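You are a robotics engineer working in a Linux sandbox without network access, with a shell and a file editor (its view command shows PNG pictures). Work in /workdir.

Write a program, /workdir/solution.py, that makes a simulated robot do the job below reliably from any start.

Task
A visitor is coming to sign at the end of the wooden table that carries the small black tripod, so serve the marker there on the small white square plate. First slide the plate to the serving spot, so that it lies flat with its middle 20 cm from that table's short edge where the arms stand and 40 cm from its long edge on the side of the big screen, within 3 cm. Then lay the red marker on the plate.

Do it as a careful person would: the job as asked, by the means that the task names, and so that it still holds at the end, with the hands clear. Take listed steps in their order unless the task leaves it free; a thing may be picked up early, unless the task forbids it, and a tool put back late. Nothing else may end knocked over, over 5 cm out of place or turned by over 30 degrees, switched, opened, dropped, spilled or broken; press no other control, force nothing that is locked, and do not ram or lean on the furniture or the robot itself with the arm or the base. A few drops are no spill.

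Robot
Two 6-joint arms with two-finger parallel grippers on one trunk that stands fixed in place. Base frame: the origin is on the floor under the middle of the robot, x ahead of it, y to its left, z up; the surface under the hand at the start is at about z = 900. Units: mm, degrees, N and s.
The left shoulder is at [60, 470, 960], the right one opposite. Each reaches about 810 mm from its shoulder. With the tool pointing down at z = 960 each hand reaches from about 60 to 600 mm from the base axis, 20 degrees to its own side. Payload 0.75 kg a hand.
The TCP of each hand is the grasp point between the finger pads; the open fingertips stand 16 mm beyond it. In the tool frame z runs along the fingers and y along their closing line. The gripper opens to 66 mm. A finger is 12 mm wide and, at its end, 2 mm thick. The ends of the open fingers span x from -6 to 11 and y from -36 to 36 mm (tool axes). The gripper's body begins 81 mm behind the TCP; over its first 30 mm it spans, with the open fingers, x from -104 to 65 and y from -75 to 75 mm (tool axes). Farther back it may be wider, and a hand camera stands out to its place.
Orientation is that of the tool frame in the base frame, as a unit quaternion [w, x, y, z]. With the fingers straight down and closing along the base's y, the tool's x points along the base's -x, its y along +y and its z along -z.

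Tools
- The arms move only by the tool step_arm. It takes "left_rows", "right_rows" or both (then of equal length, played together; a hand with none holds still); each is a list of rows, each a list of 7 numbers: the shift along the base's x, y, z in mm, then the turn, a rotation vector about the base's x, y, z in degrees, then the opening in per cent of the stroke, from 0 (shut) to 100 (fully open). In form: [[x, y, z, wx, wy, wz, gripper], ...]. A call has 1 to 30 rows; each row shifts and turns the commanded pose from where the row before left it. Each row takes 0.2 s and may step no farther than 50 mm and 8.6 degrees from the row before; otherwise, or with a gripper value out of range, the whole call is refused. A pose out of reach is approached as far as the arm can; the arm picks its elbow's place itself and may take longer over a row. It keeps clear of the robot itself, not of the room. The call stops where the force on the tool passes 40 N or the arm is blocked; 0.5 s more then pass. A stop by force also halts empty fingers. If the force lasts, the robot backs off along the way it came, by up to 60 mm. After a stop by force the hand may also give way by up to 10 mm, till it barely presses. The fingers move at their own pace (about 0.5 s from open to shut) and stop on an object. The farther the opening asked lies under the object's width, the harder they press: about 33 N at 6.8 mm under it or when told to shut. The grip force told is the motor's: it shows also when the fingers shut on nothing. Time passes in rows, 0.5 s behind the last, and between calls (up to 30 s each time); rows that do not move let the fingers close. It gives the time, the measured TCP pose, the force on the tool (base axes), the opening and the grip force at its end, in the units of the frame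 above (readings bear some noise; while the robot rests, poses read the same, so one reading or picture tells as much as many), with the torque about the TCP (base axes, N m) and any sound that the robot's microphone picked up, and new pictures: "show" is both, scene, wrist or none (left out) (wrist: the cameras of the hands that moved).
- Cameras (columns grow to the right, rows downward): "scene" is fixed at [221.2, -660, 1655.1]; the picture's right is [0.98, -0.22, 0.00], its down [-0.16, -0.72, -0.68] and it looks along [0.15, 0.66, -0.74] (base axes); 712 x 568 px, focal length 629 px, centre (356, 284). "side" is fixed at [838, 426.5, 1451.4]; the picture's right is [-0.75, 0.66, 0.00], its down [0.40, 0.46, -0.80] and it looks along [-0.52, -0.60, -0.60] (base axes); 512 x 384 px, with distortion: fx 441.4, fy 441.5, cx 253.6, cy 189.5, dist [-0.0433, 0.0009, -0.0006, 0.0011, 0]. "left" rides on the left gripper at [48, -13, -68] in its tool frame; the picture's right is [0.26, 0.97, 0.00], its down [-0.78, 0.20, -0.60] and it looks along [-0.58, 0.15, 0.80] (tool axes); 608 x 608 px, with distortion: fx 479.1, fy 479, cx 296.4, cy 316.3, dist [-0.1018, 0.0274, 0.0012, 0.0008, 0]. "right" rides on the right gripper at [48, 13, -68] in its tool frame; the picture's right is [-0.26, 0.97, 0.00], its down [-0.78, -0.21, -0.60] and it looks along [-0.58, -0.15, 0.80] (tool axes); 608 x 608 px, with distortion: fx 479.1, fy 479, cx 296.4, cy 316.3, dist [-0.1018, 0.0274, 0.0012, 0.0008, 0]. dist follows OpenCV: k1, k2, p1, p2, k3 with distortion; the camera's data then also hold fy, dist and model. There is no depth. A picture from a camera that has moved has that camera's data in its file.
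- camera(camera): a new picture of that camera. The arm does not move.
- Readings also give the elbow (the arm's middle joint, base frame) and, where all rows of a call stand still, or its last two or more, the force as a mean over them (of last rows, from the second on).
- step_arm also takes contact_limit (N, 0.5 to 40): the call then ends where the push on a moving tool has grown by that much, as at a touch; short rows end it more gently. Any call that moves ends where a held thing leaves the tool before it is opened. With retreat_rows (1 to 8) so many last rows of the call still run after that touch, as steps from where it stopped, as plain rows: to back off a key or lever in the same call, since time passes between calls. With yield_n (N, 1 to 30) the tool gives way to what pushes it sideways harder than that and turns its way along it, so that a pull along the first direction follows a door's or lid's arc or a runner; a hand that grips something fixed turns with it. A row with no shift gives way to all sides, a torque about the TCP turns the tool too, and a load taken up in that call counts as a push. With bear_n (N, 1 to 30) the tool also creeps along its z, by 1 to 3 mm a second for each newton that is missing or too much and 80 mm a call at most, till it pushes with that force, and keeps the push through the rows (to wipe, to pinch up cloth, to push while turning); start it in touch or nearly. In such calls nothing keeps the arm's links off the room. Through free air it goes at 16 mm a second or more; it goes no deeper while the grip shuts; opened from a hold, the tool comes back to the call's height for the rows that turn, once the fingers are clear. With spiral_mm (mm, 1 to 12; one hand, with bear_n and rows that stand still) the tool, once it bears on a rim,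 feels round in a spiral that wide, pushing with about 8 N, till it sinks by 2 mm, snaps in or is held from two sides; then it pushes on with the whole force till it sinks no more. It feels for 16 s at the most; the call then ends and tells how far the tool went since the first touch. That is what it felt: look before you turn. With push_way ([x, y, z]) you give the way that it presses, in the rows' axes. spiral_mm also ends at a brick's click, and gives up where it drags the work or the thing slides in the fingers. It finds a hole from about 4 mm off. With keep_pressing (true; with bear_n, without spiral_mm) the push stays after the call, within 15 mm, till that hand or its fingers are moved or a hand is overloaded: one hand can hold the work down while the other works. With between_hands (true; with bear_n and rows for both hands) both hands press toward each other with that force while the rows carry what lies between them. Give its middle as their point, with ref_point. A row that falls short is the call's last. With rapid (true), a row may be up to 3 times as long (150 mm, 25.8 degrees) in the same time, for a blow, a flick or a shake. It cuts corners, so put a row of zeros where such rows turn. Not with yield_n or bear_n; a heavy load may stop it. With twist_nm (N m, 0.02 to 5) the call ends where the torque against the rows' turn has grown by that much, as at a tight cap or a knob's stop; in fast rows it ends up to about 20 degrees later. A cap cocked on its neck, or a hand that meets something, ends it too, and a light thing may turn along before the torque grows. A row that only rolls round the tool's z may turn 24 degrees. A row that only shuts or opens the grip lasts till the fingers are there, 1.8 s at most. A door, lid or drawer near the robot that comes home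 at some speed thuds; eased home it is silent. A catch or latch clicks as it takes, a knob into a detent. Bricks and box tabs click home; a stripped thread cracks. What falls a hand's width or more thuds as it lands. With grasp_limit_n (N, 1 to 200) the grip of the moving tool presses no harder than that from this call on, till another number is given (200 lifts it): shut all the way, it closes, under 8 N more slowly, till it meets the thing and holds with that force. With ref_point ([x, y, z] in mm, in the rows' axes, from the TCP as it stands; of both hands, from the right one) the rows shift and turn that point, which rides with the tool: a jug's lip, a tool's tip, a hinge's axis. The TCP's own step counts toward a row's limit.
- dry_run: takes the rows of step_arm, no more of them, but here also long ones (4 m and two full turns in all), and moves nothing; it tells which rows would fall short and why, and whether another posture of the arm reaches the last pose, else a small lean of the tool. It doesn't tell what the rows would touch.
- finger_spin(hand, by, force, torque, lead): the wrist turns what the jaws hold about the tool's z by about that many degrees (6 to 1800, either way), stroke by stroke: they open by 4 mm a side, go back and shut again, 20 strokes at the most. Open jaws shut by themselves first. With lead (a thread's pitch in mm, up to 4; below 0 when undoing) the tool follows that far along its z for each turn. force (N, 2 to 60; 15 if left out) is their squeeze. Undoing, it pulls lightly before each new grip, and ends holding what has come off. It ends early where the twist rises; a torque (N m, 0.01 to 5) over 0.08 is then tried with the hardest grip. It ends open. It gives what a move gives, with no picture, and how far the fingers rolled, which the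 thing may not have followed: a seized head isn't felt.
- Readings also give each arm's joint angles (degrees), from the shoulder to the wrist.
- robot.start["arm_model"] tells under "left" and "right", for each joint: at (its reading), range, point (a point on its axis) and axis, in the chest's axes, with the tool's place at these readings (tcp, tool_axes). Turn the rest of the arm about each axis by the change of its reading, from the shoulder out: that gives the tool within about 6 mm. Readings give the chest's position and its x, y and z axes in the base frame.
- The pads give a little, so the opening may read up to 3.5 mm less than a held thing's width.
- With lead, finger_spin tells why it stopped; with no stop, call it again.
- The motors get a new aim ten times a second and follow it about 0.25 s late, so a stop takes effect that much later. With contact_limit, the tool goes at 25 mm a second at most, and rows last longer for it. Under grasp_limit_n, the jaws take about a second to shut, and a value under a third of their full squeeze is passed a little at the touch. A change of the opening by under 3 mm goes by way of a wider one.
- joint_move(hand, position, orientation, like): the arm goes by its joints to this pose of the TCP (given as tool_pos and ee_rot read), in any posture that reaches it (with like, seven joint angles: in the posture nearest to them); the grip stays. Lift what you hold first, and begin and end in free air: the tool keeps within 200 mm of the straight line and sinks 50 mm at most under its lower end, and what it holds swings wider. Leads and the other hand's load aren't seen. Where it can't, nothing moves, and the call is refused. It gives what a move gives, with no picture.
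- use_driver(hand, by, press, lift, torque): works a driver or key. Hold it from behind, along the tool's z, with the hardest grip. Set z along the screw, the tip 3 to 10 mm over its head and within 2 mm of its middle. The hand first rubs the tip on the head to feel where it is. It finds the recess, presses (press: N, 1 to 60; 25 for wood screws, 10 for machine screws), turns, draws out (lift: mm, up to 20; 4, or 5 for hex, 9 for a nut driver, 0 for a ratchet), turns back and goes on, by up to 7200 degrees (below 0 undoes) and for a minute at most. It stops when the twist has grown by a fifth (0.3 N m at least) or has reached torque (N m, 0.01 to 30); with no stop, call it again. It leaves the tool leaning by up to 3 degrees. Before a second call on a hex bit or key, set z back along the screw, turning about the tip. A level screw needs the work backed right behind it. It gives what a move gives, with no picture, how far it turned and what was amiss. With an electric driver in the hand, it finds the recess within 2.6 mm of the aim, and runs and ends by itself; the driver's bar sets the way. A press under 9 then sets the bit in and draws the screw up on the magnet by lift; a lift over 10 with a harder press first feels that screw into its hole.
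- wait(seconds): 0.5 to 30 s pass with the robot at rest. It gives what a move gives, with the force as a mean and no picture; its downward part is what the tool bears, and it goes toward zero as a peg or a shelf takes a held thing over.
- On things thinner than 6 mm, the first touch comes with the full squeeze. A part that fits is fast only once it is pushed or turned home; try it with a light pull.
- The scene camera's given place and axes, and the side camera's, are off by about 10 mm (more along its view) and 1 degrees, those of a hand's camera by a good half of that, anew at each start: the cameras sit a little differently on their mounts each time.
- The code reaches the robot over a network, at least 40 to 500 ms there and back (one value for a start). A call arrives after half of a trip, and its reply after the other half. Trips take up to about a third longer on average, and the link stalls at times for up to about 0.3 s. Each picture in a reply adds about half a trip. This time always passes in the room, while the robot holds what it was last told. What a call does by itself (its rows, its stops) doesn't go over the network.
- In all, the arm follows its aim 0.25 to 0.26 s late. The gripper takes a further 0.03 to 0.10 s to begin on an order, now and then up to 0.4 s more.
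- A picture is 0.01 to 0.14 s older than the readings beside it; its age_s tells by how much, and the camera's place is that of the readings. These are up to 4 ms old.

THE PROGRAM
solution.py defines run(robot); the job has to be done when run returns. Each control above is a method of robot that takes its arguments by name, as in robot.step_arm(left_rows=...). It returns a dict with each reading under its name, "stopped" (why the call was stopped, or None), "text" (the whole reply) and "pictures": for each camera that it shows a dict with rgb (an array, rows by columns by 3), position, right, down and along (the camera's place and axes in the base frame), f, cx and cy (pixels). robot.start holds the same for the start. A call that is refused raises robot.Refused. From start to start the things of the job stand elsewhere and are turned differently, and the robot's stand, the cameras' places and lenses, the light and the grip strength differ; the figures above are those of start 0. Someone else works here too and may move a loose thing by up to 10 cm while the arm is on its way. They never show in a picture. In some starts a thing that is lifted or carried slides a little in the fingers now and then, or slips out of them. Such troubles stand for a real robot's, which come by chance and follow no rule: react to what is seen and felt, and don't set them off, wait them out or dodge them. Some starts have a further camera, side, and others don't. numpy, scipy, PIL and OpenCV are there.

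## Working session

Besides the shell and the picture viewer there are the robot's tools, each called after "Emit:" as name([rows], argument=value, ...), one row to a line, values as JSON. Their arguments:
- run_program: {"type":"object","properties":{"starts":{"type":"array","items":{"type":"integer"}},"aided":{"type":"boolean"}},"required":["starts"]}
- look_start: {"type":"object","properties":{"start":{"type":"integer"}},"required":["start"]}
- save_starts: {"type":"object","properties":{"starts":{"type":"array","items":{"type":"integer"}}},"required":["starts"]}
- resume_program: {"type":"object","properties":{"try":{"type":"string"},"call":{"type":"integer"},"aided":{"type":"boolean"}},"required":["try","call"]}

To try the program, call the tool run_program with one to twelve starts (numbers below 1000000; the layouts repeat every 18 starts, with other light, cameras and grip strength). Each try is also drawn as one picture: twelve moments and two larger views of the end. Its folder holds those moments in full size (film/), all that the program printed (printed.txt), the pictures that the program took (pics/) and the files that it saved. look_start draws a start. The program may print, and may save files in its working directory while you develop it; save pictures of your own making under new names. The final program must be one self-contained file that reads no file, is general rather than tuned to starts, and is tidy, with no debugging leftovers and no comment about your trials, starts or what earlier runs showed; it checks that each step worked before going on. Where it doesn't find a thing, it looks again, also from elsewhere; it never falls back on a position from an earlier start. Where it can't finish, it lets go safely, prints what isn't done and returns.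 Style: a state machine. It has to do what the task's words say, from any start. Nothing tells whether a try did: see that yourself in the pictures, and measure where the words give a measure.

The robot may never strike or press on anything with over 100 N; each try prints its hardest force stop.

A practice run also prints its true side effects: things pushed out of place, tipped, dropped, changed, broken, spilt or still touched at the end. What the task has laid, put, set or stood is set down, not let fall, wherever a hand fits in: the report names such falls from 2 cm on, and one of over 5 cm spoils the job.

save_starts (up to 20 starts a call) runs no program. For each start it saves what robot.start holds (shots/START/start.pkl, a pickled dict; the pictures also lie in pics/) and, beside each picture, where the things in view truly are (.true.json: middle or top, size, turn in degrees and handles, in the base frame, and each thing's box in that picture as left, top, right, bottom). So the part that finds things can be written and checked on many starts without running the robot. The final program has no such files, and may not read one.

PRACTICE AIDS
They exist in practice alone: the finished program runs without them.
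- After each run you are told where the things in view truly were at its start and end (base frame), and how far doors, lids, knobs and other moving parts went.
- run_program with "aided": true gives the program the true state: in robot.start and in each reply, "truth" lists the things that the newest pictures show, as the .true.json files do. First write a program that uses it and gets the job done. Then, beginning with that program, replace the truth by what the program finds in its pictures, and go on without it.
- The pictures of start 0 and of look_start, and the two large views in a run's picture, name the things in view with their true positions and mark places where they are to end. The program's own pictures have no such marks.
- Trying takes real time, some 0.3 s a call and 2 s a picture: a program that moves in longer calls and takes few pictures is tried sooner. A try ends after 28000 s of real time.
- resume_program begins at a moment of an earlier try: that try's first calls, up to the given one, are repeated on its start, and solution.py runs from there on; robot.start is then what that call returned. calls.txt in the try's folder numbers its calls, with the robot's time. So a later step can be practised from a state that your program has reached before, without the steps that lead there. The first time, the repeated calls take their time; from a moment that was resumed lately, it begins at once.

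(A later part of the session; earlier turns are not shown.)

View /workdir/runs/027_start205/film.png

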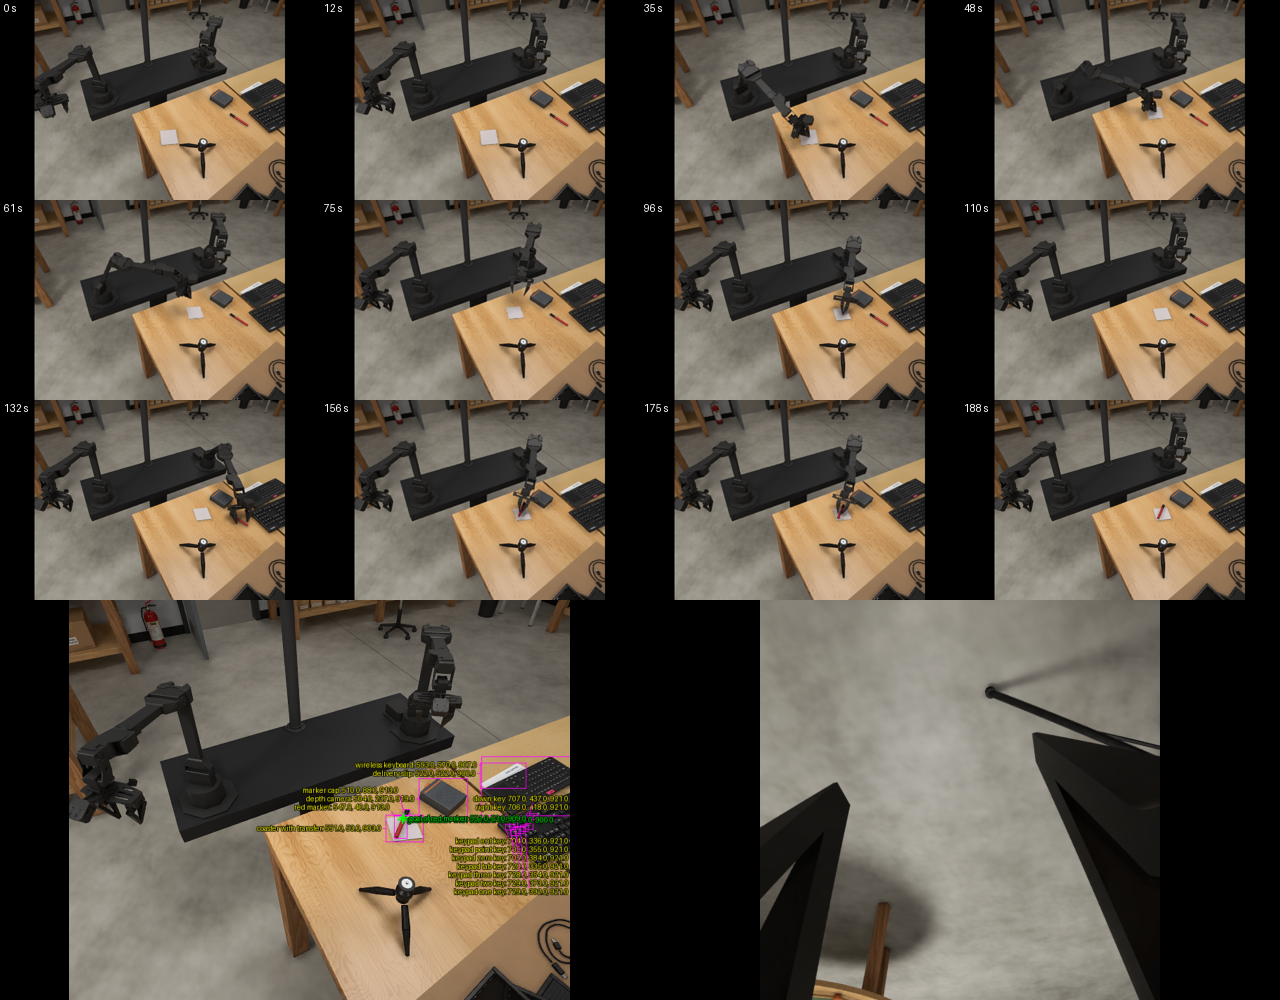

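Emit:
run_program(starts=[212,213,214,215,216,217], aided=false)

```text
start 212: the program ran to its end; ended at 136 s after 79 calls; force stops 0; side effects: none; picture: runs/028_start212/film.png
truly, at the start (base frame, mm): coaster with transfer middle [436.0, -168.0, 903.0], turned 142.0 degrees; maple table top top [400.0, -210.0, 900.0], turned -90.0 degrees; red marker middle [606.0, 130.0, 907.0], turned -74.0 degrees; depth camera middle [404.0, 137.0, 919.0], turned -74.0 degrees; marker cap middle [548.0, 113.0, 907.0], turned -74.0 degrees; keypad ent key middle [604.0, 236.0, 921.0], slid to -0.0 (shut 0.0, open 4.0); keypad point key middle [605.0, 255.0, 921.0], slid to -0.0 (shut 0.0, open 4.0); delivery slip middle [422.0, 422.0, 900.0], its own corners [[379.0, 523.0, 900.0], [405.0, 314.0, 901.0], [465.0, 321.0, 901.0], [439.0, 530.0, 900.0]], 100% lying open; keypad zero key middle [605.0, 284.0, 921.0], slid to -0.0 (shut 0.0, open 4.0); keypad tab key middle [628.0, 235.0, 921.0], slid to -0.0 (shut 0.0, open 4.0); table tripod second leg middle [617.0, -261.0, 940.0], turned to -0.0 degrees (shut 0.0, open 48.0); keypad three key middle [628.0, 254.0, 921.0], slid to -0.0 (shut 0.0, open 4.0); keypad two key middle [629.0, 273.0, 921.0], slid to -0.0 (shut 0.0, open 4.0); right key middle [606.0, 318.0, 921.0], slid to -0.0 (shut 0.0, open 4.0); keypad one key middle [629.0, 292.0, 921.0], slid to -0.0 (shut 0.0, open 4.0); keypad sum key middle [651.0, 235.0, 921.0], slid to -0.0 (shut 0.0, open 4.0)
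truly, at the end (base frame, mm): coaster with transfer middle [445.0, -56.0, 903.0], turned 141.0 degrees; maple table top top [400.0, -210.0, 900.0], turned -90.0 degrees; red marker middle [451.0, -64.0, 913.0], turned -152.0 degrees; depth camera middle [404.0, 137.0, 919.0], turned -74.0 degrees; delivery slip middle [422.0, 422.0, 900.0], its own corners [[379.0, 523.0, 900.0], [405.0, 314.0, 901.0], [465.0, 321.0, 901.0], [439.0, 530.0, 900.0]], 100% lying open; wireless keyboard middle [493.0, 470.0, 907.0], turned -87.0 degrees; keypad zero key middle [605.0, 284.0, 921.0], slid to -0.0 (shut 0.0, open 4.0); keypad point key middle [605.0, 255.0, 921.0], slid to -0.0 (shut 0.0, open 4.0); table tripod second leg middle [617.0, -261.0, 940.0], turned to -0.0 degrees (shut 0.0, open 48.0); keypad ent key middle [604.0, 236.0, 921.0], slid to -0.0 (shut 0.0, open 4.0); right key middle [606.0, 318.0, 921.0], slid to -0.0 (shut 0.0, open 4.0); marker cap middle [423.0, -10.0, 913.0], turned -152.0 degrees; keypad two key middle [629.0, 273.0, 921.0], slid to -0.0 (shut 0.0, open 4.0); keypad three key middle [628.0, 254.0, 921.0], slid to -0.0 (shut 0.0, open 4.0); keypad one key middle [629.0, 292.0, 921.0], slid to -0.0 (shut 0.0, open 4.0); keypad tab key middle [628.0, 235.0, 921.0], slid to -0.0 (shut 0.0, open 4.0)
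truly, parts that move: keypad ent key slides from 0 (shut) to 4 (open) mm: -0 at the start, -0 to -0 on the way, -0 at the end; keypad point key slides from 0 (shut) to 4 (open) mm: -0 at the start, -0 to -0 on the way, -0 at the end; keypad zero key slides from 0 (shut) to 4 (open) mm: -0 at the start, -0 to -0 on the way, -0 at the end; keypad tab key slides from 0 (shut) to 4 (open) mm: -0 at the start, -0 to -0 on the way, -0 at the end; table tripod second leg turns from 0 (shut) to 48 (open) degrees: -0 at the start, -0 to -0 on the way, -0 at the end; keypad three key slides from 0 (shut) to 4 (open) mm: -0 at the start, -0 to -0 on the way, -0 at the end; keypad two key slides from 0 (shut) to 4 (open) mm: -0 at the start, -0 to -0 on the way, -0 at the end; right key slides from 0 (shut) to 4 (open) mm: -0 at the start, -0 to -0 on the way, -0 at the end
Done: the plate lies 4 mm from the spot, the marker 1 mm from its middle.

start 213: the program ran to its end; ended at 129 s after 81 calls; force stops 0; side effects: none; picture: runs/028_start213/film.png
truly, at the start (base frame, mm): coaster with transfer middle [449.0, -234.0, 903.0], turned 47.0 degrees; maple table top top [450.0, -160.0, 900.0], turned -90.0 degrees; red marker middle [656.0, 180.0, 907.0], turned -74.0 degrees; depth camera middle [454.0, 187.0, 919.0], turned -74.0 degrees; marker cap middle [598.0, 163.0, 907.0], turned -74.0 degrees
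truly, at the end (base frame, mm): coaster with transfer middle [498.0, -4.0, 903.0], turned 48.0 degrees; maple table top top [450.0, -160.0, 900.0], turned -90.0 degrees; red marker middle [505.0, -12.0, 913.0], turned -161.0 degrees; depth camera middle [454.0, 187.0, 919.0], turned -74.0 degrees; delivery slip middle [472.0, 472.0, 900.0], its own corners [[429.0, 573.0, 900.0], [455.0, 364.0, 901.0], [515.0, 371.0, 901.0], [489.0, 580.0, 900.0]], 100% lying open; marker cap middle [485.0, 45.0, 913.0], turned -161.0 degrees; keypad ent key middle [654.0, 286.0, 921.0], slid to -0.0 (shut 0.0, open 4.0); wireless keyboard middle [543.0, 520.0, 907.0], turned -87.0 degrees; keypad point key middle [655.0, 305.0, 921.0], slid to -0.0 (shut 0.0, open 4.0); keypad zero key middle [655.0, 334.0, 921.0], slid to -0.0 (shut 0.0, open 4.0); right key middle [656.0, 368.0, 921.0], slid to -0.0 (shut 0.0, open 4.0); down key middle [657.0, 387.0, 921.0], slid to -0.0 (shut 0.0, open 4.0); table tripod second leg middle [667.0, -211.0, 940.0], turned to -0.0 degrees (shut 0.0, open 48.0); keypad tab key middle [678.0, 285.0, 921.0], slid to -0.0 (shut 0.0, open 4.0); keypad three key middle [678.0, 304.0, 921.0], slid to -0.0 (shut 0.0, open 4.0); keypad two key middle [679.0, 323.0, 921.0], slid to -0.0 (shut 0.0, open 4.0)
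truly, parts that move: table tripod second leg turns from 0 (shut) to 48 (open) degrees: -0 at the start, -0 to -0 on the way, -0 at the end; table tripod first leg turns from 0 (shut) to 48 (open) degrees: -0 at the start, -0 to -0 on the way, -0 at the end; keypad ent key slides from 0 (shut) to 4 (open) mm: -0 at the start, -0 to -0 on the way, -0 at the end; keypad point key slides from 0 (shut) to 4 (open) mm: -0 at the start, -0 to -0 on the way, -0 at the end; keypad zero key slides from 0 (shut) to 4 (open) mm: -0 at the start, -0 to -0 on the way, -0 at the end; right key slides from 0 (shut) to 4 (open) mm: -0 at the start, -0 to -0 on the way, -0 at the end; down key slides from 0 (shut) to 4 (open) mm: -0 at the start, -0 to -0 on the way, -0 at the end; keypad tab key slides from 0 (shut) to 4 (open) mm: -0 at the start, -0 to -0 on the way, -0 at the end
Done: the plate lies 2 mm from the spot, the marker 3 mm from its middle.

start 214: the program ran to its end; ended at 139 s after 76 calls; force stops 0; side effects: none; picture: runs/028_start214/film.png
truly, at the start (base frame, mm): coaster with transfer middle [524.0, -119.0, 903.0], turned 108.0 degrees; maple table top top [400.0, -110.0, 900.0], turned -90.0 degrees; red marker middle [606.0, 230.0, 907.0], turned -74.0 degrees; depth camera middle [404.0, 237.0, 919.0], turned -74.0 degrees; marker cap middle [548.0, 213.0, 907.0], turned -74.0 degrees; keypad ent key middle [604.0, 336.0, 921.0], slid to -0.0 (shut 0.0, open 4.0); keypad point key middle [605.0, 355.0, 921.0], slid to -0.0 (shut 0.0, open 4.0); keypad tab key middle [628.0, 335.0, 921.0], slid to -0.0 (shut 0.0, open 4.0); keypad zero key middle [605.0, 383.0, 921.0], slid to -0.0 (shut 0.0, open 4.0); keypad three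 key middle [628.0, 354.0, 921.0], slid to -0.0 (shut 0.0, open 4.0); keypad two key middle [629.0, 373.0, 921.0], slid to -0.0 (shut 0.0, open 4.0); delivery slip middle [422.0, 522.0, 900.0], its own corners [[380.0, 622.0, 900.0], [405.0, 414.0, 901.0], [465.0, 421.0, 901.0], [439.0, 630.0, 900.0]], 100% lying open; keypad sum key middle [651.0, 335.0, 921.0], slid to -0.0 (shut 0.0, open 4.0); right key middle [606.0, 418.0, 921.0], slid to -0.0 (shut 0.0, open 4.0); keypad six key middle [652.0, 354.0, 921.0], slid to -0.0 (shut 0.0, open 4.0); keypad one key middle [629.0, 392.0, 921.0], slid to -0.0 (shut 0.0, open 4.0)
truly, at the end (base frame, mm): coaster with transfer middle [452.0, 48.0, 903.0], turned 108.0 degrees; maple table top top [400.0, -110.0, 900.0], turned -90.0 degrees; red marker middle [464.0, 53.0, 913.0], turned -122.0 degrees; depth camera middle [404.0, 237.0, 919.0], turned -74.0 degrees; marker cap middle [413.0, 85.0, 913.0], turned -122.0 degrees; delivery slip middle [422.0, 522.0, 900.0], its own corners [[380.0, 622.0, 900.0], [405.0, 414.0, 901.0], [465.0, 421.0, 901.0], [439.0, 630.0, 900.0]], 100% lying open; keypad ent key middle [604.0, 336.0, 921.0], slid to -0.0 (shut 0.0, open 4.0); keypad point key middle [605.0, 355.0, 921.0], slid to -0.0 (shut 0.0, open 4.0); keypad zero key middle [605.0, 383.0, 921.0], slid to -0.0 (shut 0.0, open 4.0); keypad tab key middle [628.0, 335.0, 921.0], slid to -0.0 (shut 0.0, open 4.0); keypad three key middle [628.0, 354.0, 921.0], slid to -0.0 (shut 0.0, open 4.0); right key middle [606.0, 418.0, 921.0], slid to -0.0 (shut 0.0, open 4.0); keypad one key middle [629.0, 392.0, 921.0], slid to -0.0 (shut 0.0, open 4.0); keypad sum key middle [651.0, 335.0, 921.0], slid to -0.0 (shut 0.0,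 open 4.0); keypad five key middle [652.0, 373.0, 921.0], slid to -0.0 (shut 0.0, open 4.0); wireless keyboard middle [493.0, 570.0, 907.0], turned -87.0 degrees
truly, parts that move: keypad ent key slides from 0 (shut) to 4 (open) mm: -0 at the start, -0 to -0 on the way, -0 at the end; keypad point key slides from 0 (shut) to 4 (open) mm: -0 at the start, -0 to -0 on the way, -0 at the end; keypad tab key slides from 0 (shut) to 4 (open) mm: -0 at the start, -0 to -0 on the way, -0 at the end; keypad zero key slides from 0 (shut) to 4 (open) mm: -0 at the start, -0 to -0 on the way, -0 at the end; keypad three key slides from 0 (shut) to 4 (open) mm: -0 at the start, -0 to -0 on the way, -0 at the end; keypad two key slides from 0 (shut) to 4 (open) mm: -0 at the start, -0 to -0 on the way, -0 at the end; keypad sum key slides from 0 (shut) to 4 (open) mm: -0 at the start, -0 to -0 on the way, -0 at the end; right key slides from 0 (shut) to 4 (open) mm: -0 at the start, -0 to -0 on the way, -0 at the end
Done: the plate lies 4 mm from the spot, the marker 12 mm from its middle.

start 215: the program ran to its end; ended at 129 s after 79 calls; force stops 0; side effects: none; picture: runs/028_start215/film.png
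truly, at the start (base frame, mm): coaster with transfer middle [409.0, -236.0, 903.0], turned -93.0 degrees; maple table top top [400.0, -110.0, 900.0], turned -90.0 degrees; red marker middle [606.0, 230.0, 907.0], turned -74.0 degrees; depth camera middle [404.0, 237.0, 919.0], turned -74.0 degrees; marker cap middle [548.0, 213.0, 907.0], turned -74.0 degrees; keypad ent key middle [604.0, 336.0, 921.0], slid to -0.0 (shut 0.0, open 4.0); keypad point key middle [605.0, 355.0, 921.0], slid to -0.0 (shut 0.0, open 4.0); keypad tab key middle [628.0, 335.0, 921.0], slid to -0.0 (shut 0.0, open 4.0); keypad zero key middle [605.0, 383.0, 921.0], slid to -0.0 (shut 0.0, open 4.0); keypad three key middle [628.0, 354.0, 921.0], slid to -0.0 (shut 0.0, open 4.0); delivery slip middle [422.0, 522.0, 900.0], its own corners [[380.0, 622.0, 900.0], [405.0, 414.0, 901.0], [465.0, 421.0, 901.0], [439.0, 630.0, 900.0]], 100% lying open; keypad two key middle [629.0, 373.0, 921.0], slid to -0.0 (shut 0.0, open 4.0); keypad sum key middle [651.0, 335.0, 921.0], slid to -0.0 (shut 0.0, open 4.0); keypad six key middle [652.0, 354.0, 921.0], slid to -0.0 (shut 0.0, open 4.0); keypad one key middle [629.0, 392.0, 921.0], slid to -0.0 (shut 0.0, open 4.0); keypad five key middle [652.0, 373.0, 921.0], slid to -0.0 (shut 0.0, open 4.0)
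truly, at the end (base frame, mm): coaster with transfer middle [449.0, 50.0, 903.0], turned -93.0 degrees; maple table top top [400.0, -110.0, 900.0], turned -90.0 degrees; red marker middle [457.0, 37.0, 913.0], turned -139.0 degrees; depth camera middle [404.0, 237.0, 919.0], turned -74.0 degrees; marker cap middle [418.0, 83.0, 913.0], turned -139.0 degrees; delivery slip middle [422.0, 522.0, 900.0], its own corners [[380.0, 622.0, 900.0], [405.0, 414.0, 901.0], [465.0, 421.0, 901.0], [439.0, 630.0, 900.0]], 100% lying open; keypad ent key middle [604.0, 336.0, 921.0], slid to -0.0 (shut 0.0, open 4.0); keypad point key middle [605.0, 355.0, 921.0], slid to -0.0 (shut 0.0, open 4.0); keypad zero key middle [605.0, 383.0, 921.0], slid to -0.0 (shut 0.0, open 4.0); keypad tab key middle [628.0, 335.0, 921.0], slid to -0.0 (shut 0.0, open 4.0); keypad three key middle [628.0, 354.0, 921.0], slid to -0.0 (shut 0.0, open 4.0); keypad two key middle [629.0, 373.0, 921.0], slid to -0.0 (shut 0.0, open 4.0); keypad sum key middle [651.0, 335.0, 921.0], slid to -0.0 (shut 0.0, open 4.0); keypad six key middle [652.0, 354.0, 921.0], slid to -0.0 (shut 0.0, open 4.0); keypad five key middle [652.0, 373.0, 921.0], slid to -0.0 (shut 0.0, open 4.0); wireless keyboard middle [493.0, 570.0, 907.0], turned -87.0 degrees
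truly, parts that move: keypad ent key slides from 0 (shut) to 4 (open) mm: -0 at the start, -0 to -0 on the way, -0 at the end; keypad point key slides from 0 (shut) to 4 (open) mm: -0 at the start, -0 to -0 on the way, -0 at the end; keypad tab key slides from 0 (shut) to 4 (open) mm: -0 at the start, -0 to -0 on the way, -0 at the end; keypad zero key slides from 0 (shut) to 4 (open) mm: -0 at the start, -0 to -0 on the way, -0 at the end; keypad three key slides from 0 (shut) to 4 (open) mm: -0 at the start, -0 to -0 on the way, -0 at the end; keypad two key slides from 0 (shut) to 4 (open) mm: -0 at the start, -0 to -0 on the way, -0 at the end; keypad sum key slides from 0 (shut) to 4 (open) mm: -0 at the start, -0 to -0 on the way, -0 at the end; keypad six key slides from 0 (shut) to 4 (open) mm: -0 at the start, -0 to -0 on the way, -0 at the end
Done: the plate lies 4 mm from the spot, the marker 5 mm from its middle.

start 216: the program ran to its end; ended at 121 s after 79 calls; force stops 0; side effects: none; picture: runs/028_start216/film.png
truly, at the start (base frame, mm): coaster with transfer middle [364.0, -144.0, 903.0], turned -34.0 degrees; maple table top top [400.0, -210.0, 900.0], turned -90.0 degrees; red marker middle [606.0, 130.0, 907.0], turned -74.0 degrees; depth camera middle [404.0, 137.0, 919.0], turned -74.0 degrees; marker cap middle [548.0, 113.0, 907.0], turned -74.0 degrees; keypad ent key middle [604.0, 236.0, 921.0], slid to -0.0 (shut 0.0, open 4.0); delivery slip middle [422.0, 422.0, 900.0], its own corners [[379.0, 523.0, 900.0], [405.0, 314.0, 901.0], [465.0, 321.0, 901.0], [439.0, 530.0, 900.0]], 100% lying open; keypad point key middle [605.0, 255.0, 921.0], slid to -0.0 (shut 0.0, open 4.0); keypad zero key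 middle [605.0, 284.0, 921.0], slid to -0.0 (shut 0.0, open 4.0); keypad tab key middle [628.0, 235.0, 921.0], slid to -0.0 (shut 0.0, open 4.0); keypad three key middle [628.0, 254.0, 921.0], slid to -0.0 (shut 0.0, open 4.0); right key middle [606.0, 318.0, 921.0], slid to -0.0 (shut 0.0, open 4.0); keypad two key middle [629.0, 273.0, 921.0], slid to -0.0 (shut 0.0, open 4.0); keypad one key middle [629.0, 292.0, 921.0], slid to -0.0 (shut 0.0, open 4.0); down key middle [607.0, 337.0, 921.0], slid to -0.0 (shut 0.0, open 4.0); keypad sum key middle [651.0, 235.0, 921.0], slid to -0.0 (shut 0.0, open 4.0)
truly, at the end (base frame, mm): coaster with transfer middle [451.0, -52.0, 903.0], turned -34.0 degrees; maple table top top [400.0, -210.0, 900.0], turned -90.0 degrees; red marker middle [457.0, -50.0, 913.0], turned -150.0 degrees; depth camera middle [404.0, 137.0, 919.0], turned -74.0 degrees; delivery slip middle [422.0, 422.0, 900.0], its own corners [[379.0, 523.0, 900.0], [405.0, 314.0, 901.0], [465.0, 321.0, 901.0], [439.0, 530.0, 900.0]], 100% lying open; wireless keyboard middle [493.0, 470.0, 907.0], turned -87.0 degrees; keypad zero key middle [605.0, 284.0, 921.0], slid to -0.0 (shut 0.0, open 4.0); keypad point key middle [605.0, 255.0, 921.0], slid to -0.0 (shut 0.0, open 4.0); keypad ent key middle [604.0, 236.0, 921.0], slid to -0.0 (shut 0.0, open 4.0); right key middle [606.0, 318.0, 921.0], slid to -0.0 (shut 0.0, open 4.0); down key middle [607.0, 337.0, 921.0], slid to -0.0 (shut 0.0, open 4.0); left key middle [607.0, 356.0, 921.0], slid to -0.0 (shut 0.0, open 4.0); right ctrl key middle [608.0, 387.0, 921.0], slid to -0.0 (shut 0.0, open 4.0); keypad two key middle [629.0, 273.0, 921.0], slid to -0.0 (shut 0.0, open 4.0); marker cap middle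 [428.0, 2.0, 913.0], turned -151.0 degrees; keypad three key middle [628.0, 254.0, 921.0], slid to -0.0 (shut 0.0, open 4.0)
truly, parts that move: keypad ent key slides from 0 (shut) to 4 (open) mm: -0 at the start, -0 to -0 on the way, -0 at the end; keypad point key slides from 0 (shut) to 4 (open) mm: -0 at the start, -0 to -0 on the way, -0 at the end; keypad zero key slides from 0 (shut) to 4 (open) mm: -0 at the start, -0 to -0 on the way, -0 at the end; keypad tab key slides from 0 (shut) to 4 (open) mm: -0 at the start, -0 to -0 on the way, -0 at the end; keypad three key slides from 0 (shut) to 4 (open) mm: -0 at the start, -0 to -0 on the way, -0 at the end; right key slides from 0 (shut) to 4 (open) mm: -0 at the start, -0 to -0 on the way, -0 at the end; keypad two key slides from 0 (shut) to 4 (open) mm: -0 at the start, -0 to -0 on the way, -0 at the end; keypad one key slides from 0 (shut) to 4 (open) mm: -0 at the start, -0 to -0 on the way, -0 at the end
Done: the plate lies 2 mm from the spot, the marker 10 mm from its middle.

start 217: the program ran to its end; ended at 126 s after 81 calls; force stops 0; side effects: none; picture: runs/028_start217/film.png
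truly, at the start (base frame, mm): coaster with transfer middle [436.0, -250.0, 903.0], turned -10.0 degrees; maple table top top [450.0, -160.0, 900.0], turned -90.0 degrees; red marker middle [656.0, 180.0, 907.0], turned -74.0 degrees; depth camera middle [454.0, 187.0, 919.0], turned -74.0 degrees; table tripod second leg middle [667.0, -211.0, 940.0], turned to -0.0 degrees (shut 0.0, open 48.0); marker cap middle [598.0, 163.0, 907.0], turned -74.0 degrees; table tripod middle [727.0, -175.0, 1007.0], turned -90.0 degrees; table tripod first leg middle [718.0, -106.0, 940.0], turned to -0.0 degrees (shut 0.0, open 48.0)
truly, at the end (base frame, mm): coaster with transfer middle [504.0, 0.0, 903.0], turned -11.0 degrees; maple table top top [450.0, -160.0, 900.0], turned -90.0 degrees; red marker middle [510.0, -1.0, 913.0], turned -136.0 degrees; depth camera middle [454.0, 187.0, 919.0], turned -74.0 degrees; delivery slip middle [472.0, 472.0, 900.0], its own corners [[430.0, 572.0, 900.0], [455.0, 364.0, 901.0], [515.0, 371.0, 901.0], [489.0, 580.0, 900.0]], 100% lying open; marker cap middle [468.0, 43.0, 913.0], turned -136.0 degrees; keypad ent key middle [654.0, 286.0, 921.0], slid to -0.0 (shut 0.0, open 4.0); keypad point key middle [655.0, 305.0, 921.0], slid to -0.0 (shut 0.0, open 4.0); wireless keyboard middle [543.0, 520.0, 907.0], turned -87.0 degrees; keypad zero key middle [655.0, 333.0, 921.0], slid to -0.0 (shut 0.0, open 4.0); table tripod second leg middle [667.0, -211.0, 940.0], turned to -0.0 degrees (shut 0.0, open 48.0); right key middle [656.0, 368.0, 921.0], slid to -0.0 (shut 0.0, open 4.0); down key middle [657.0, 387.0, 921.0], slid to -0.0 (shut 0.0, open 4.0); keypad tab key middle [678.0, 285.0, 921.0], slid to -0.0 (shut 0.0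, open 4.0); keypad three key middle [678.0, 304.0, 921.0], slid to -0.0 (shut 0.0, open 4.0); left key middle [657.0, 406.0, 921.0], slid to -0.0 (shut 0.0, open 4.0)
truly, parts that move: table tripod second leg turns from 0 (shut) to 48 (open) degrees: -0 at the start, -0 to -0 on the way, -0 at the end; table tripod first leg turns from 0 (shut) to 48 (open) degrees: -0 at the start, -0 to -0 on the way, -0 at the end; keypad ent key slides from 0 (shut) to 4 (open) mm: -0 at the start, -0 to -0 on the way, -0 at the end; keypad point key slides from 0 (shut) to 4 (open) mm: -0 at the start, -0 to -0 on the way, -0 at the end; keypad zero key slides from 0 (shut) to 4 (open) mm: -0 at the start, -0 to -0 on the way, -0 at the end; right key slides from 0 (shut) to 4 (open) mm: -0 at the start, -0 to -0 on the way, -0 at the end; down key slides from 0 (shut) to 4 (open) mm: -0 at the start, -0 to -0 on the way, -0 at the end; keypad tab key slides from 0 (shut) to 4 (open) mm: -0 at the start, -0 to -0 on the way, -0 at the end
Done: the plate lies 4 mm from the spot, the marker 5 mm from its middle.
```

```bash
cd /workdir && ls runs/028_start212 runs/028_start212/film && head -c 2500 runs/028_start212/calls.txt; echo; ls runs/028_start212/pics | head -20; cat runs/028_start*/printed.txt
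```

```text
runs/028_start212:
calls.txt
film
film.png
pics
printed.txt
solution.py

runs/028_start212/film:
00_0s.png
01_9s.png
02_26s.png
03_38s.png
04_48s.png
05_65s.png
06_76s.png
07_89s.png
08_101s.png
09_107s.png
10_131s.png
11_136s.png
1 0.2 s camera
2 0.6 s camera
3 3.5 s camera
4 4.9 s camera
5 9.2 s step_arm
6 12.2 s step_arm
7 12.4 s camera
8 12.8 s camera
9 13.2 s camera
10 13.6 s camera
11 19.6 s step_arm
12 19.9 s camera
13 23.3 s step_arm
14 23.6 s camera
15 26.1 s step_arm
16 28.5 s step_arm
17 30.9 s step_arm
18 33.2 s step_arm
19 33.5 s camera
20 36.8 s step_arm
21 37.1 s camera
22 37.5 s camera
23 37.9 s camera
24 41.6 s step_arm
25 41.9 s camera
26 42.2 s camera
27 42.7 s camera
28 45.0 s step_arm
29 46.4 s step_arm
30 47.7 s step_arm
31 49.1 s step_arm
32 51.3 s step_arm
33 53.5 s step_arm
34 57.0 s step_arm
35 57.3 s camera
36 57.6 s camera
37 58.0 s camera
38 58.4 s camera
39 65.4 s step_arm
40 65.7 s camera
41 69.0 s step_arm
42 70.8 s step_arm
43 71.0 s camera
44 73.2 s step_arm
45 73.4 s camera
46 75.9 s step_arm
47 78.3 s step_arm
48 80.7 s step_arm
49 83.0 s step_arm
50 83.3 s camera
51 83.7 s camera
52 84.1 s camera
53 89.2 s step_arm
54 91.9 s step_arm
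55 93.2 s step_arm
56 95.7 s step_arm
57 98.0 s step_arm
58 101.0 s step_arm
59 104.1 s step_arm
60 107.1 s step_arm
61 107.3 s camera
62 107.7 s camera
63 108.3 s camera
64 110.4 s step_arm
65 112.0 s step_arm
66 114.9 s step_arm
67 117.2 s step_arm
68 119.4 s step_arm
69 120.8 s step_arm
70 122.8 s step_arm
71 124.2 s step_arm
72 125.6 s step_arm
73 128.1 s step_arm
74 130.5 s step_arm
75 134.5 s step_arm
76 134.8 s camera
77 135.2 s camera
78 135.5 s camera
79 135.9 s camera

000_left.json
000_left.png
000_right.json
000_right.png
000_scene.json
000_scene.png
000_side.json
000_side.png
001_scene.json
001_scene.png
002_side.json
002_side.png
003_left.json
003_left.png
004_right.json
004_right.png
008_scene.json
008_scene.png
009_side.json
009_side.png
Done: the plate lies 4 mm from the spot, the marker 1 mm from its middle.
Done: the plate lies 2 mm from the spot, the marker 3 mm from its middle.
Done: the plate lies 4 mm from the spot, the marker 12 mm from its middle.
Done: the plate lies 4 mm from the spot, the marker 5 mm from its middle.
Done: the plate lies 2 mm from the spot, the marker 10 mm from its middle.
Done: the plate lies 4 mm from the spot, the marker 5 mm from its middle.
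```

View /workdir/runs/028_start213/film.png

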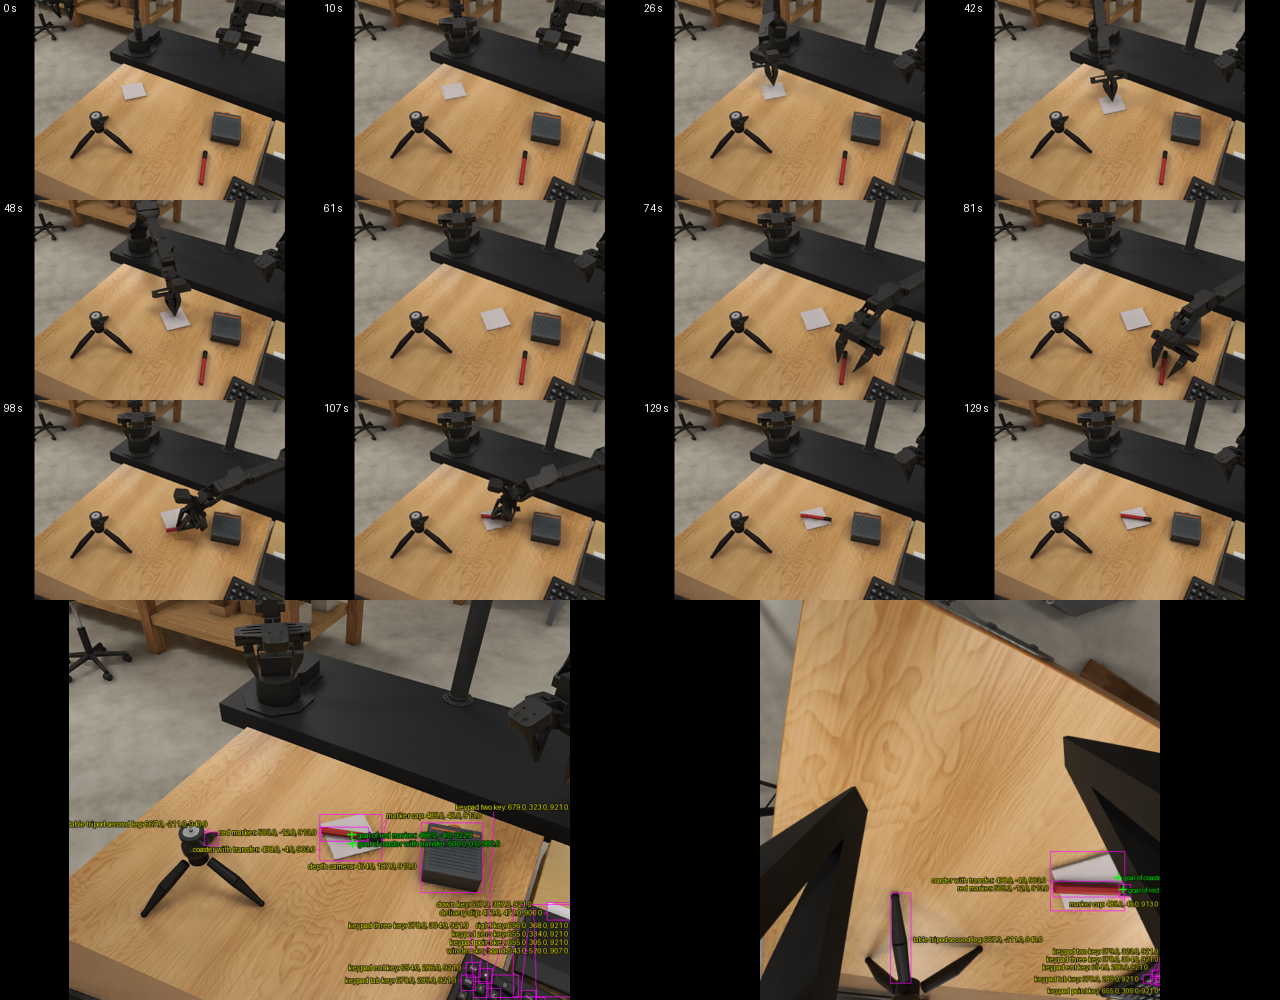

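```bash
cd /workdir && cat > /tmp/sheet.py <<'EOF'
import glob, os, cv2, numpy as np
ds = sorted(glob.glob('runs/027_start*')+glob.glob('runs/028_start*'))
tiles=[]
for d in ds:
    f=sorted(glob.glob(d+'/film/*.png'))[-1]
    im=cv2.imread(f); im=cv2.resize(im,(400,320),interpolation=cv2.INTER_AREA)
    cv2.putText(im,d[-3:],(5,22),cv2.FONT_HERSHEY_SIMPLEX,0.8,(0,255,255),2)
    tiles.append(im)
    calls=[l.split() for l in open(d+'/calls.txt') if l.strip()]
    s=''.join('c' if c[3]=='camera' else 'm' for c in calls)
    import itertools
    print(d[-3:], open(d+'/solution.py').read()==open('solution.py').read(), ' '.join(k+str(len(list(g))) for k,g in itertools.groupby(s)))
while len(tiles)%5: tiles.append(np.zeros_like(tiles[0]))
cv2.imwrite('/tmp/ends18.png',np.vstack([np.hstack(tiles[i:i+5]) for i in range(0,len(tiles),5)]))
EOF
python3 /tmp/sheet.py
```

```text
200 True c4 m2 c4 m1 c1 m1 c1 m3 c1 m1 c3 m1 c3 m1 c3 m7 c4 m1 c1 m1 c1 m1 c1 m3 c3 m9 c3 m13 c4
201 True c4 m2 c4 m1 c1 m1 c1 m5 c1 m1 c3 m1 c3 m7 c4 m1 c1 m1 c1 m1 c1 m4 c3 m9 c3 m13 c4
202 True c4 m2 c4 m1 c1 m1 c1 m4 c1 m1 c3 m1 c3 m6 c4 m1 c1 m1 c1 m1 c1 m3 c3 m9 c3 m13 c4
203 True c4 m2 c4 m1 c1 m1 c1 m5 c1 m1 c3 m1 c3 m6 c4 m1 c1 m2 c1 m1 c1 m4 c3 m8 c3 m12 c4
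204 True c4 m2 c4 m1 c1 m1 c1 m4 c1 m1 c3 m1 c3 m7 c4 m1 c1 m1 c1 m1 c1 m3 c3 m9 c3 m12 c4
205 True c4 m2 c4 m1 c1 m1 c1 m4 c1 m1 c3 m1 c3 m7 c4 m1 c1 m1 c1 m4 c1 m1 c3 m1 c3 m6 c4 m1 c1 m1 c1 m1 c1 m3 c3 m9 c3 m14 c4
206 True c4 m2 c4 m1 c1 m1 c1 m4 c1 m1 c3 m2 c3 m1 c3 m7 c4 m1 c1 m1 c1 m1 c1 m4 c3 m8 c3 m14 c4
207 True c4 m2 c4 m1 c1 m1 c1 m2 c4 m1 c1 m1 c1 m4 c1 m1 c3 m1 c3 m6 c4 m1 c1 m1 c1 m1 c1 m4 c3 m9 c3 m14 c4
208 True c4 m2 c4 m1 c1 m1 c1 m2 c4 m1 c1 m1 c1 m4 c1 m1 c3 m1 c3 m1 c3 m7 c4 m1 c1 m1 c1 m1 c1 m4 c3 m8 c3 m13 c4
209 True c4 m2 c4 m1 c1 m1 c1 m4 c1 m1 c3 m1 c3 m1 c3 m1 c3 m7 c4 m1 c1 m1 c1 m1 c1 m3 c3 m9 c3 m13 c4
210 True c4 m2 c4 m1 c1 m1 c1 m4 c1 m1 c3 m1 c3 m1 c3 m1 c3 m6 c4 m1 c1 m1 c1 m1 c1 m4 c3 m9 c3 m13 c4
211 True c4 m2 c4 m1 c1 m1 c1 m2 c4 m1 c1 m1 c1 m4 c1 m1 c3 m1 c3 m7 c4 m1 c1 m1 c1 m1 c1 m4 c3 m8 c3 m12 c4
212 True c4 m2 c4 m1 c1 m1 c1 m4 c1 m1 c3 m1 c3 m7 c4 m1 c1 m2 c1 m1 c1 m4 c3 m8 c3 m12 c4
213 True c4 m2 c4 m1 c1 m1 c1 m6 c1 m1 c3 m1 c3 m6 c4 m1 c1 m1 c1 m1 c1 m3 c3 m8 c3 m15 c4
214 True c4 m2 c4 m1 c1 m1 c1 m3 c1 m1 c3 m1 c3 m6 c4 m1 c1 m1 c1 m1 c1 m3 c3 m8 c3 m13 c4
215 True c4 m2 c4 m1 c1 m1 c1 m5 c1 m1 c3 m1 c3 m6 c4 m1 c1 m1 c1 m1 c1 m3 c3 m8 c3 m14 c4
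216 True c4 m2 c4 m1 c1 m1 c1 m4 c1 m1 c3 m1 c3 m6 c4 m1 c1 m1 c1 m1 c1 m5 c3 m9 c3 m12 c4
217 True c4 m2 c4 m1 c1 m1 c1 m4 c1 m1 c3 m1 c3 m7 c4 m1 c1 m1 c1 m1 c1 m4 c3 m9 c3 m14 c4
```

```bash
cd /workdir && cat > /tmp/sheet2.py <<'EOF'
import glob, os, cv2, numpy as np
rows=[]
for s in (207,208,211):
    d=f'runs/027_start{s}/pics'
    fs=sorted(os.path.basename(f) for f in glob.glob(d+'/*.png'))
    sc=[f for f in fs if 'scene' in f]
    hand=[f for f in fs if f[:3] in ('012','014')]
    pick=[[f for f in sc if int(f[:3])<11][-1]]+hand+[[f for f in sc if int(f[:3])>14][0]]
    print(s,pick)
    t=[]
    for f in pick:
        im=cv2.imread(d+'/'+f); h=400; im=cv2.resize(im,(int(im.shape[1]*h/im.shape[0]),h),interpolation=cv2.INTER_AREA)
        cv2.putText(im,f'{s} {f[:-4]}',(5,22),cv2.FONT_HERSHEY_SIMPLEX,0.7,(0,255,255),2); t.append(im)
    rows.append(np.hstack(t))
w=max(r.shape[1] for r in rows)
cv2.imwrite('/tmp/aborts.png',np.vstack([np.pad(r,((0,0),(0,w-r.shape[1]),(0,0))) for r in rows]))
EOF
python3 /tmp/sheet2.py
```

```text
207 ['008_scene.png', '014_right.png', '020_scene.png']
208 ['008_scene.png', '014_right.png', '020_scene.png']
211 ['008_scene.png', '014_right.png', '020_scene.png']
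```

View /tmp/ends18.png

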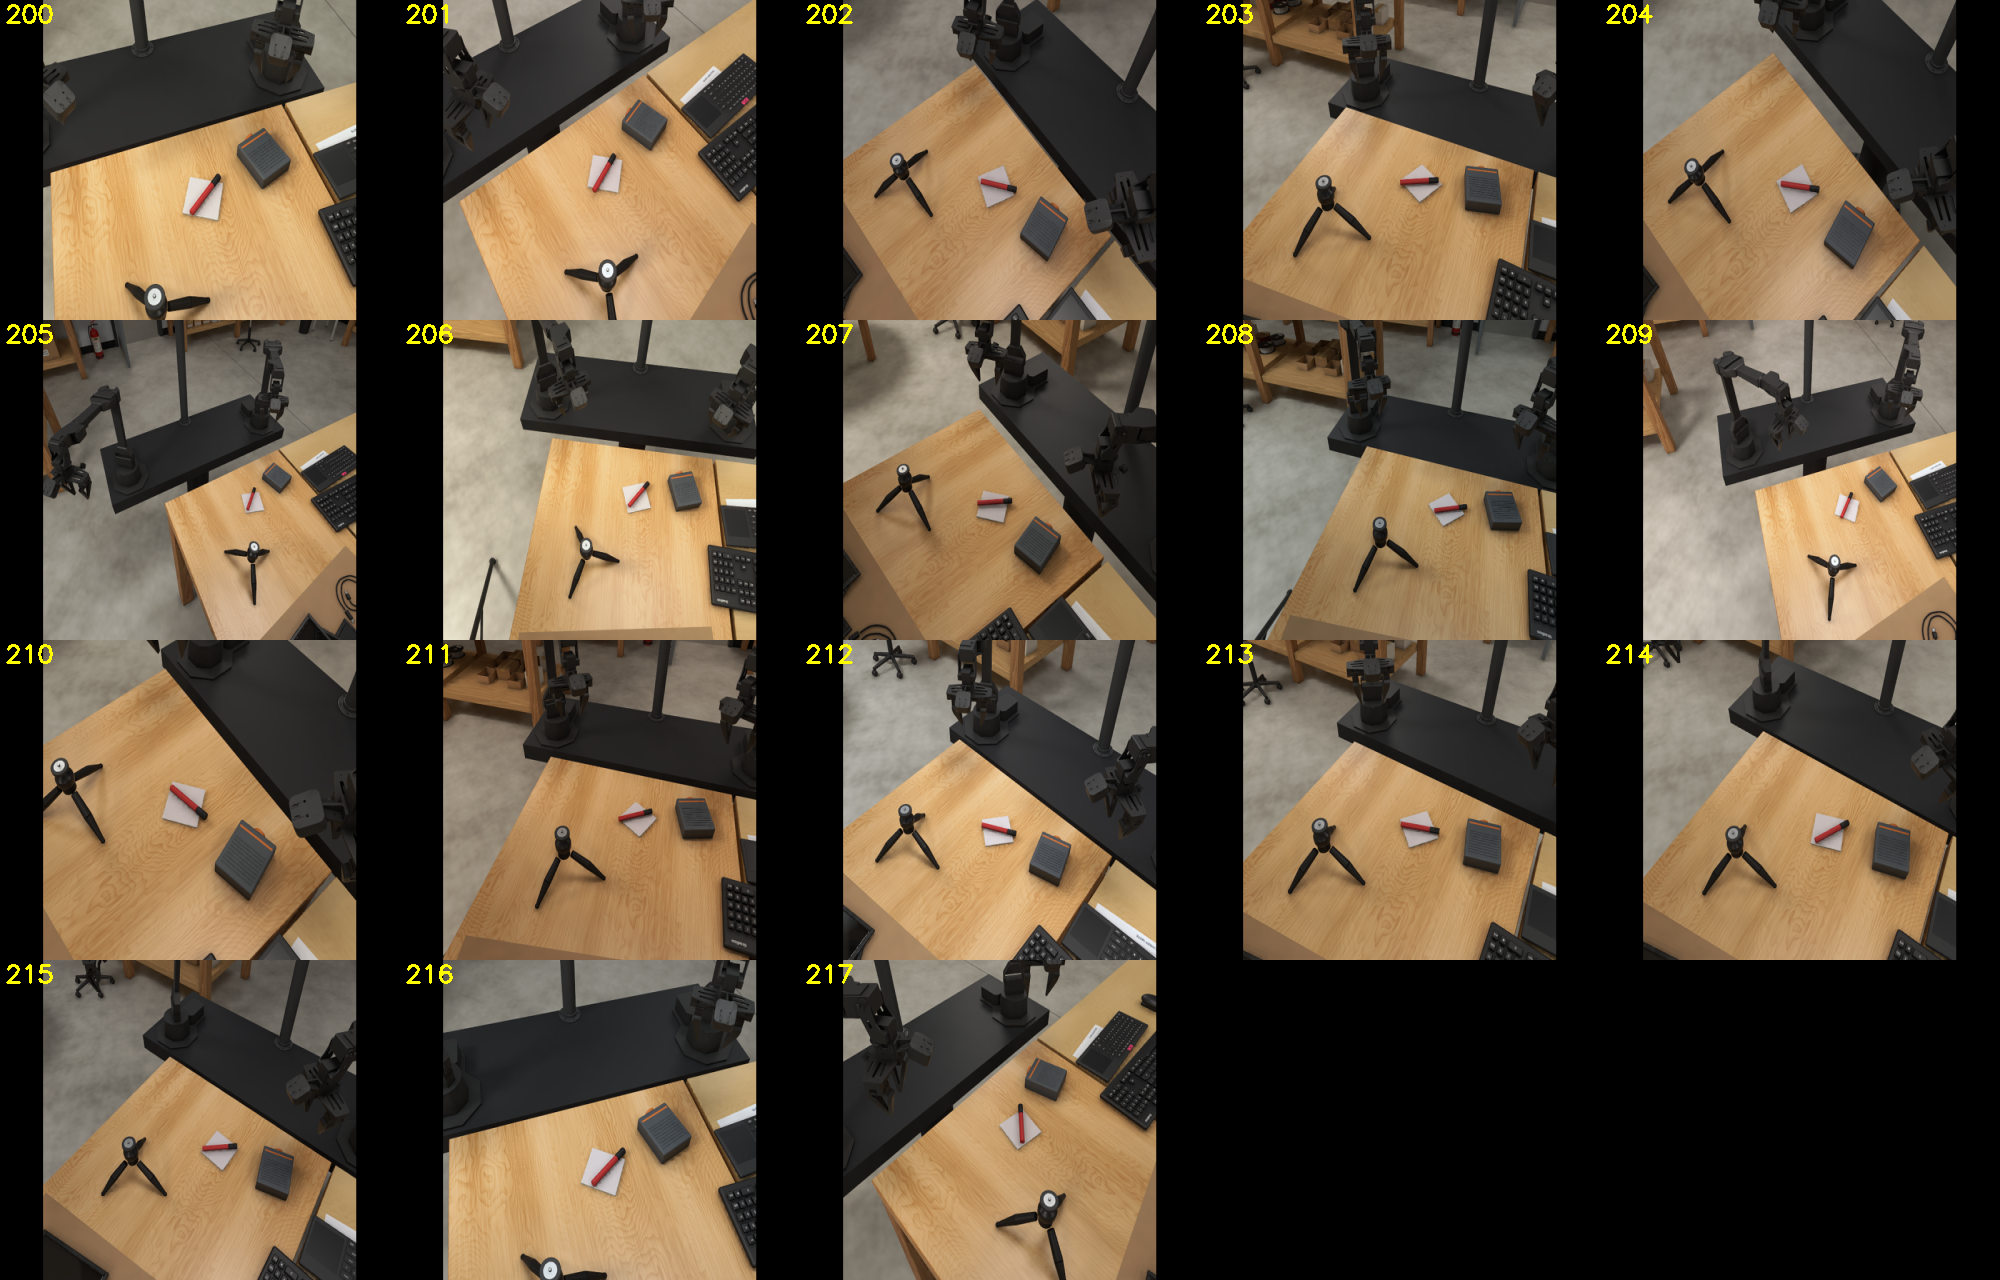

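View /tmp/aborts.png

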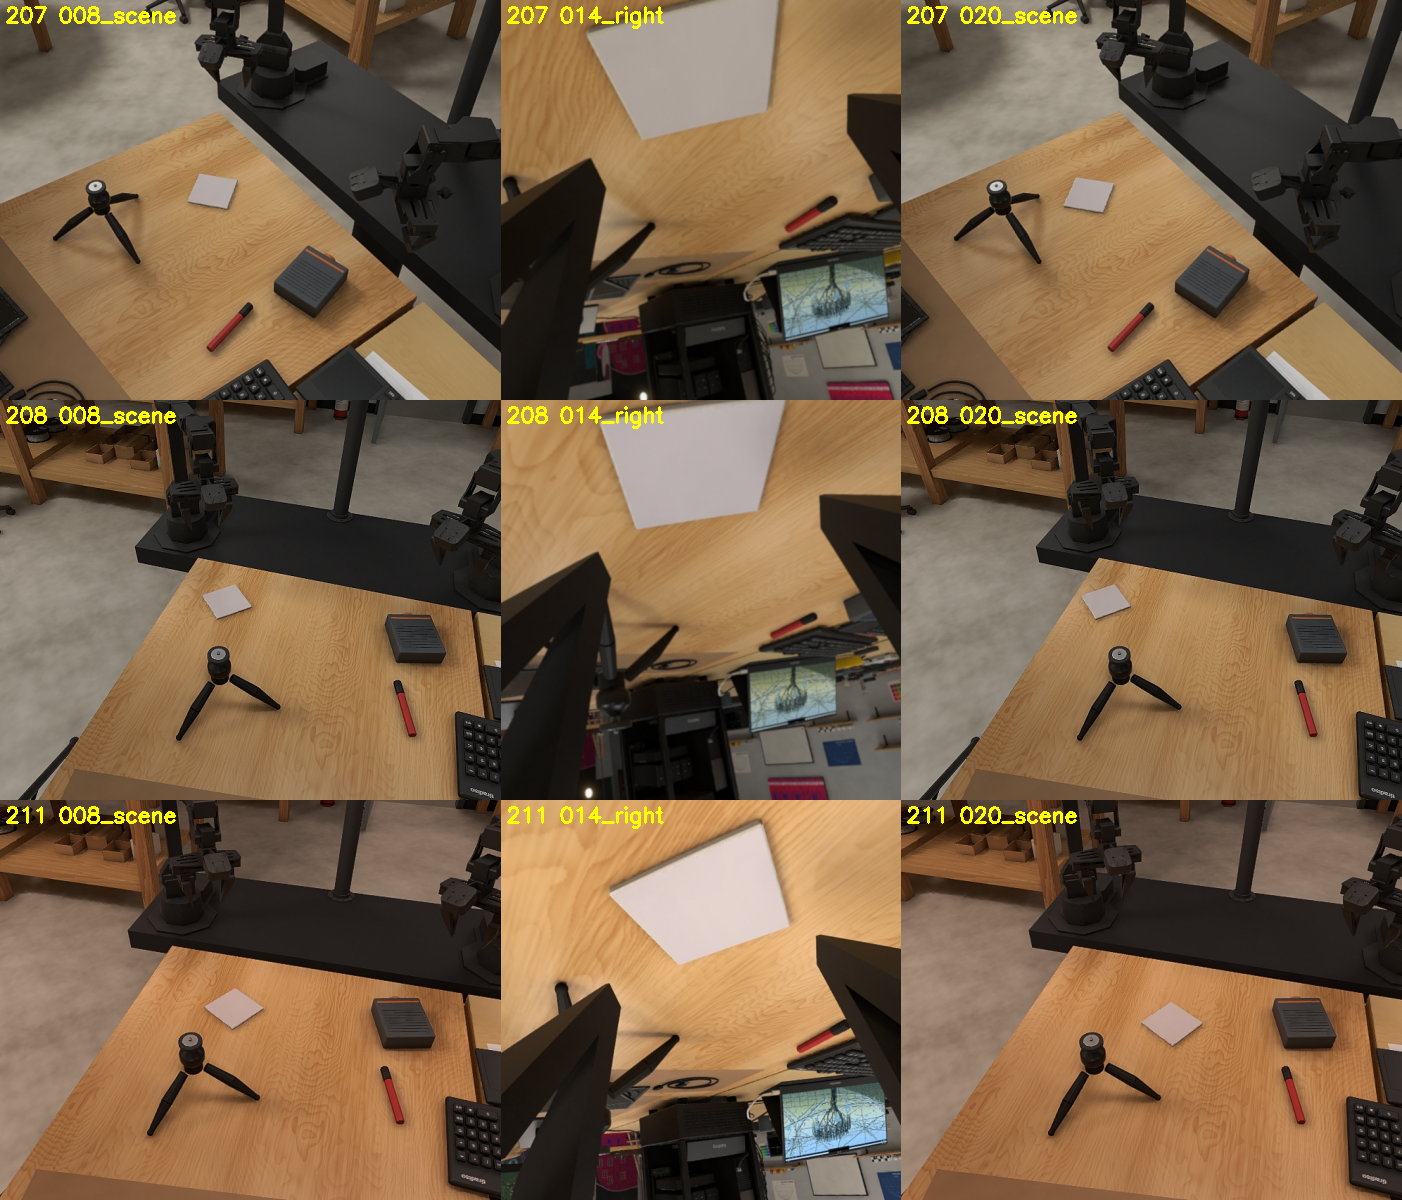

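```bash
cd /workdir && ls runs/027_start207/pics/*.png | xargs -n1 basename | head -24 | tr '\n' ' '; echo; grep -nE "open\(|pickle|truth|imwrite|np\.load|\.save\(|start [0-9]" solution.py; python3 -c "import ast;ast.parse(open('solution.py').read());print('ok')"; md5sum solution.py runs/028_start217/solution.py
```

```text
000_left.png 000_right.png 000_scene.png 000_side.png 001_scene.png 002_side.png 003_left.png 004_right.png 008_scene.png 009_side.png 010_left.png 011_right.png 014_right.png 016_right.png 020_scene.png 021_side.png 022_left.png 023_right.png 026_right.png 028_right.png 035_right.png 037_right.png 038_scene.png 039_side.png 
ok
414987b3755a587ef34bb7b469467f65  solution.py
414987b3755a587ef34bb7b469467f65  runs/028_start217/solution.pyxargs: basename: terminated by signal 13
```

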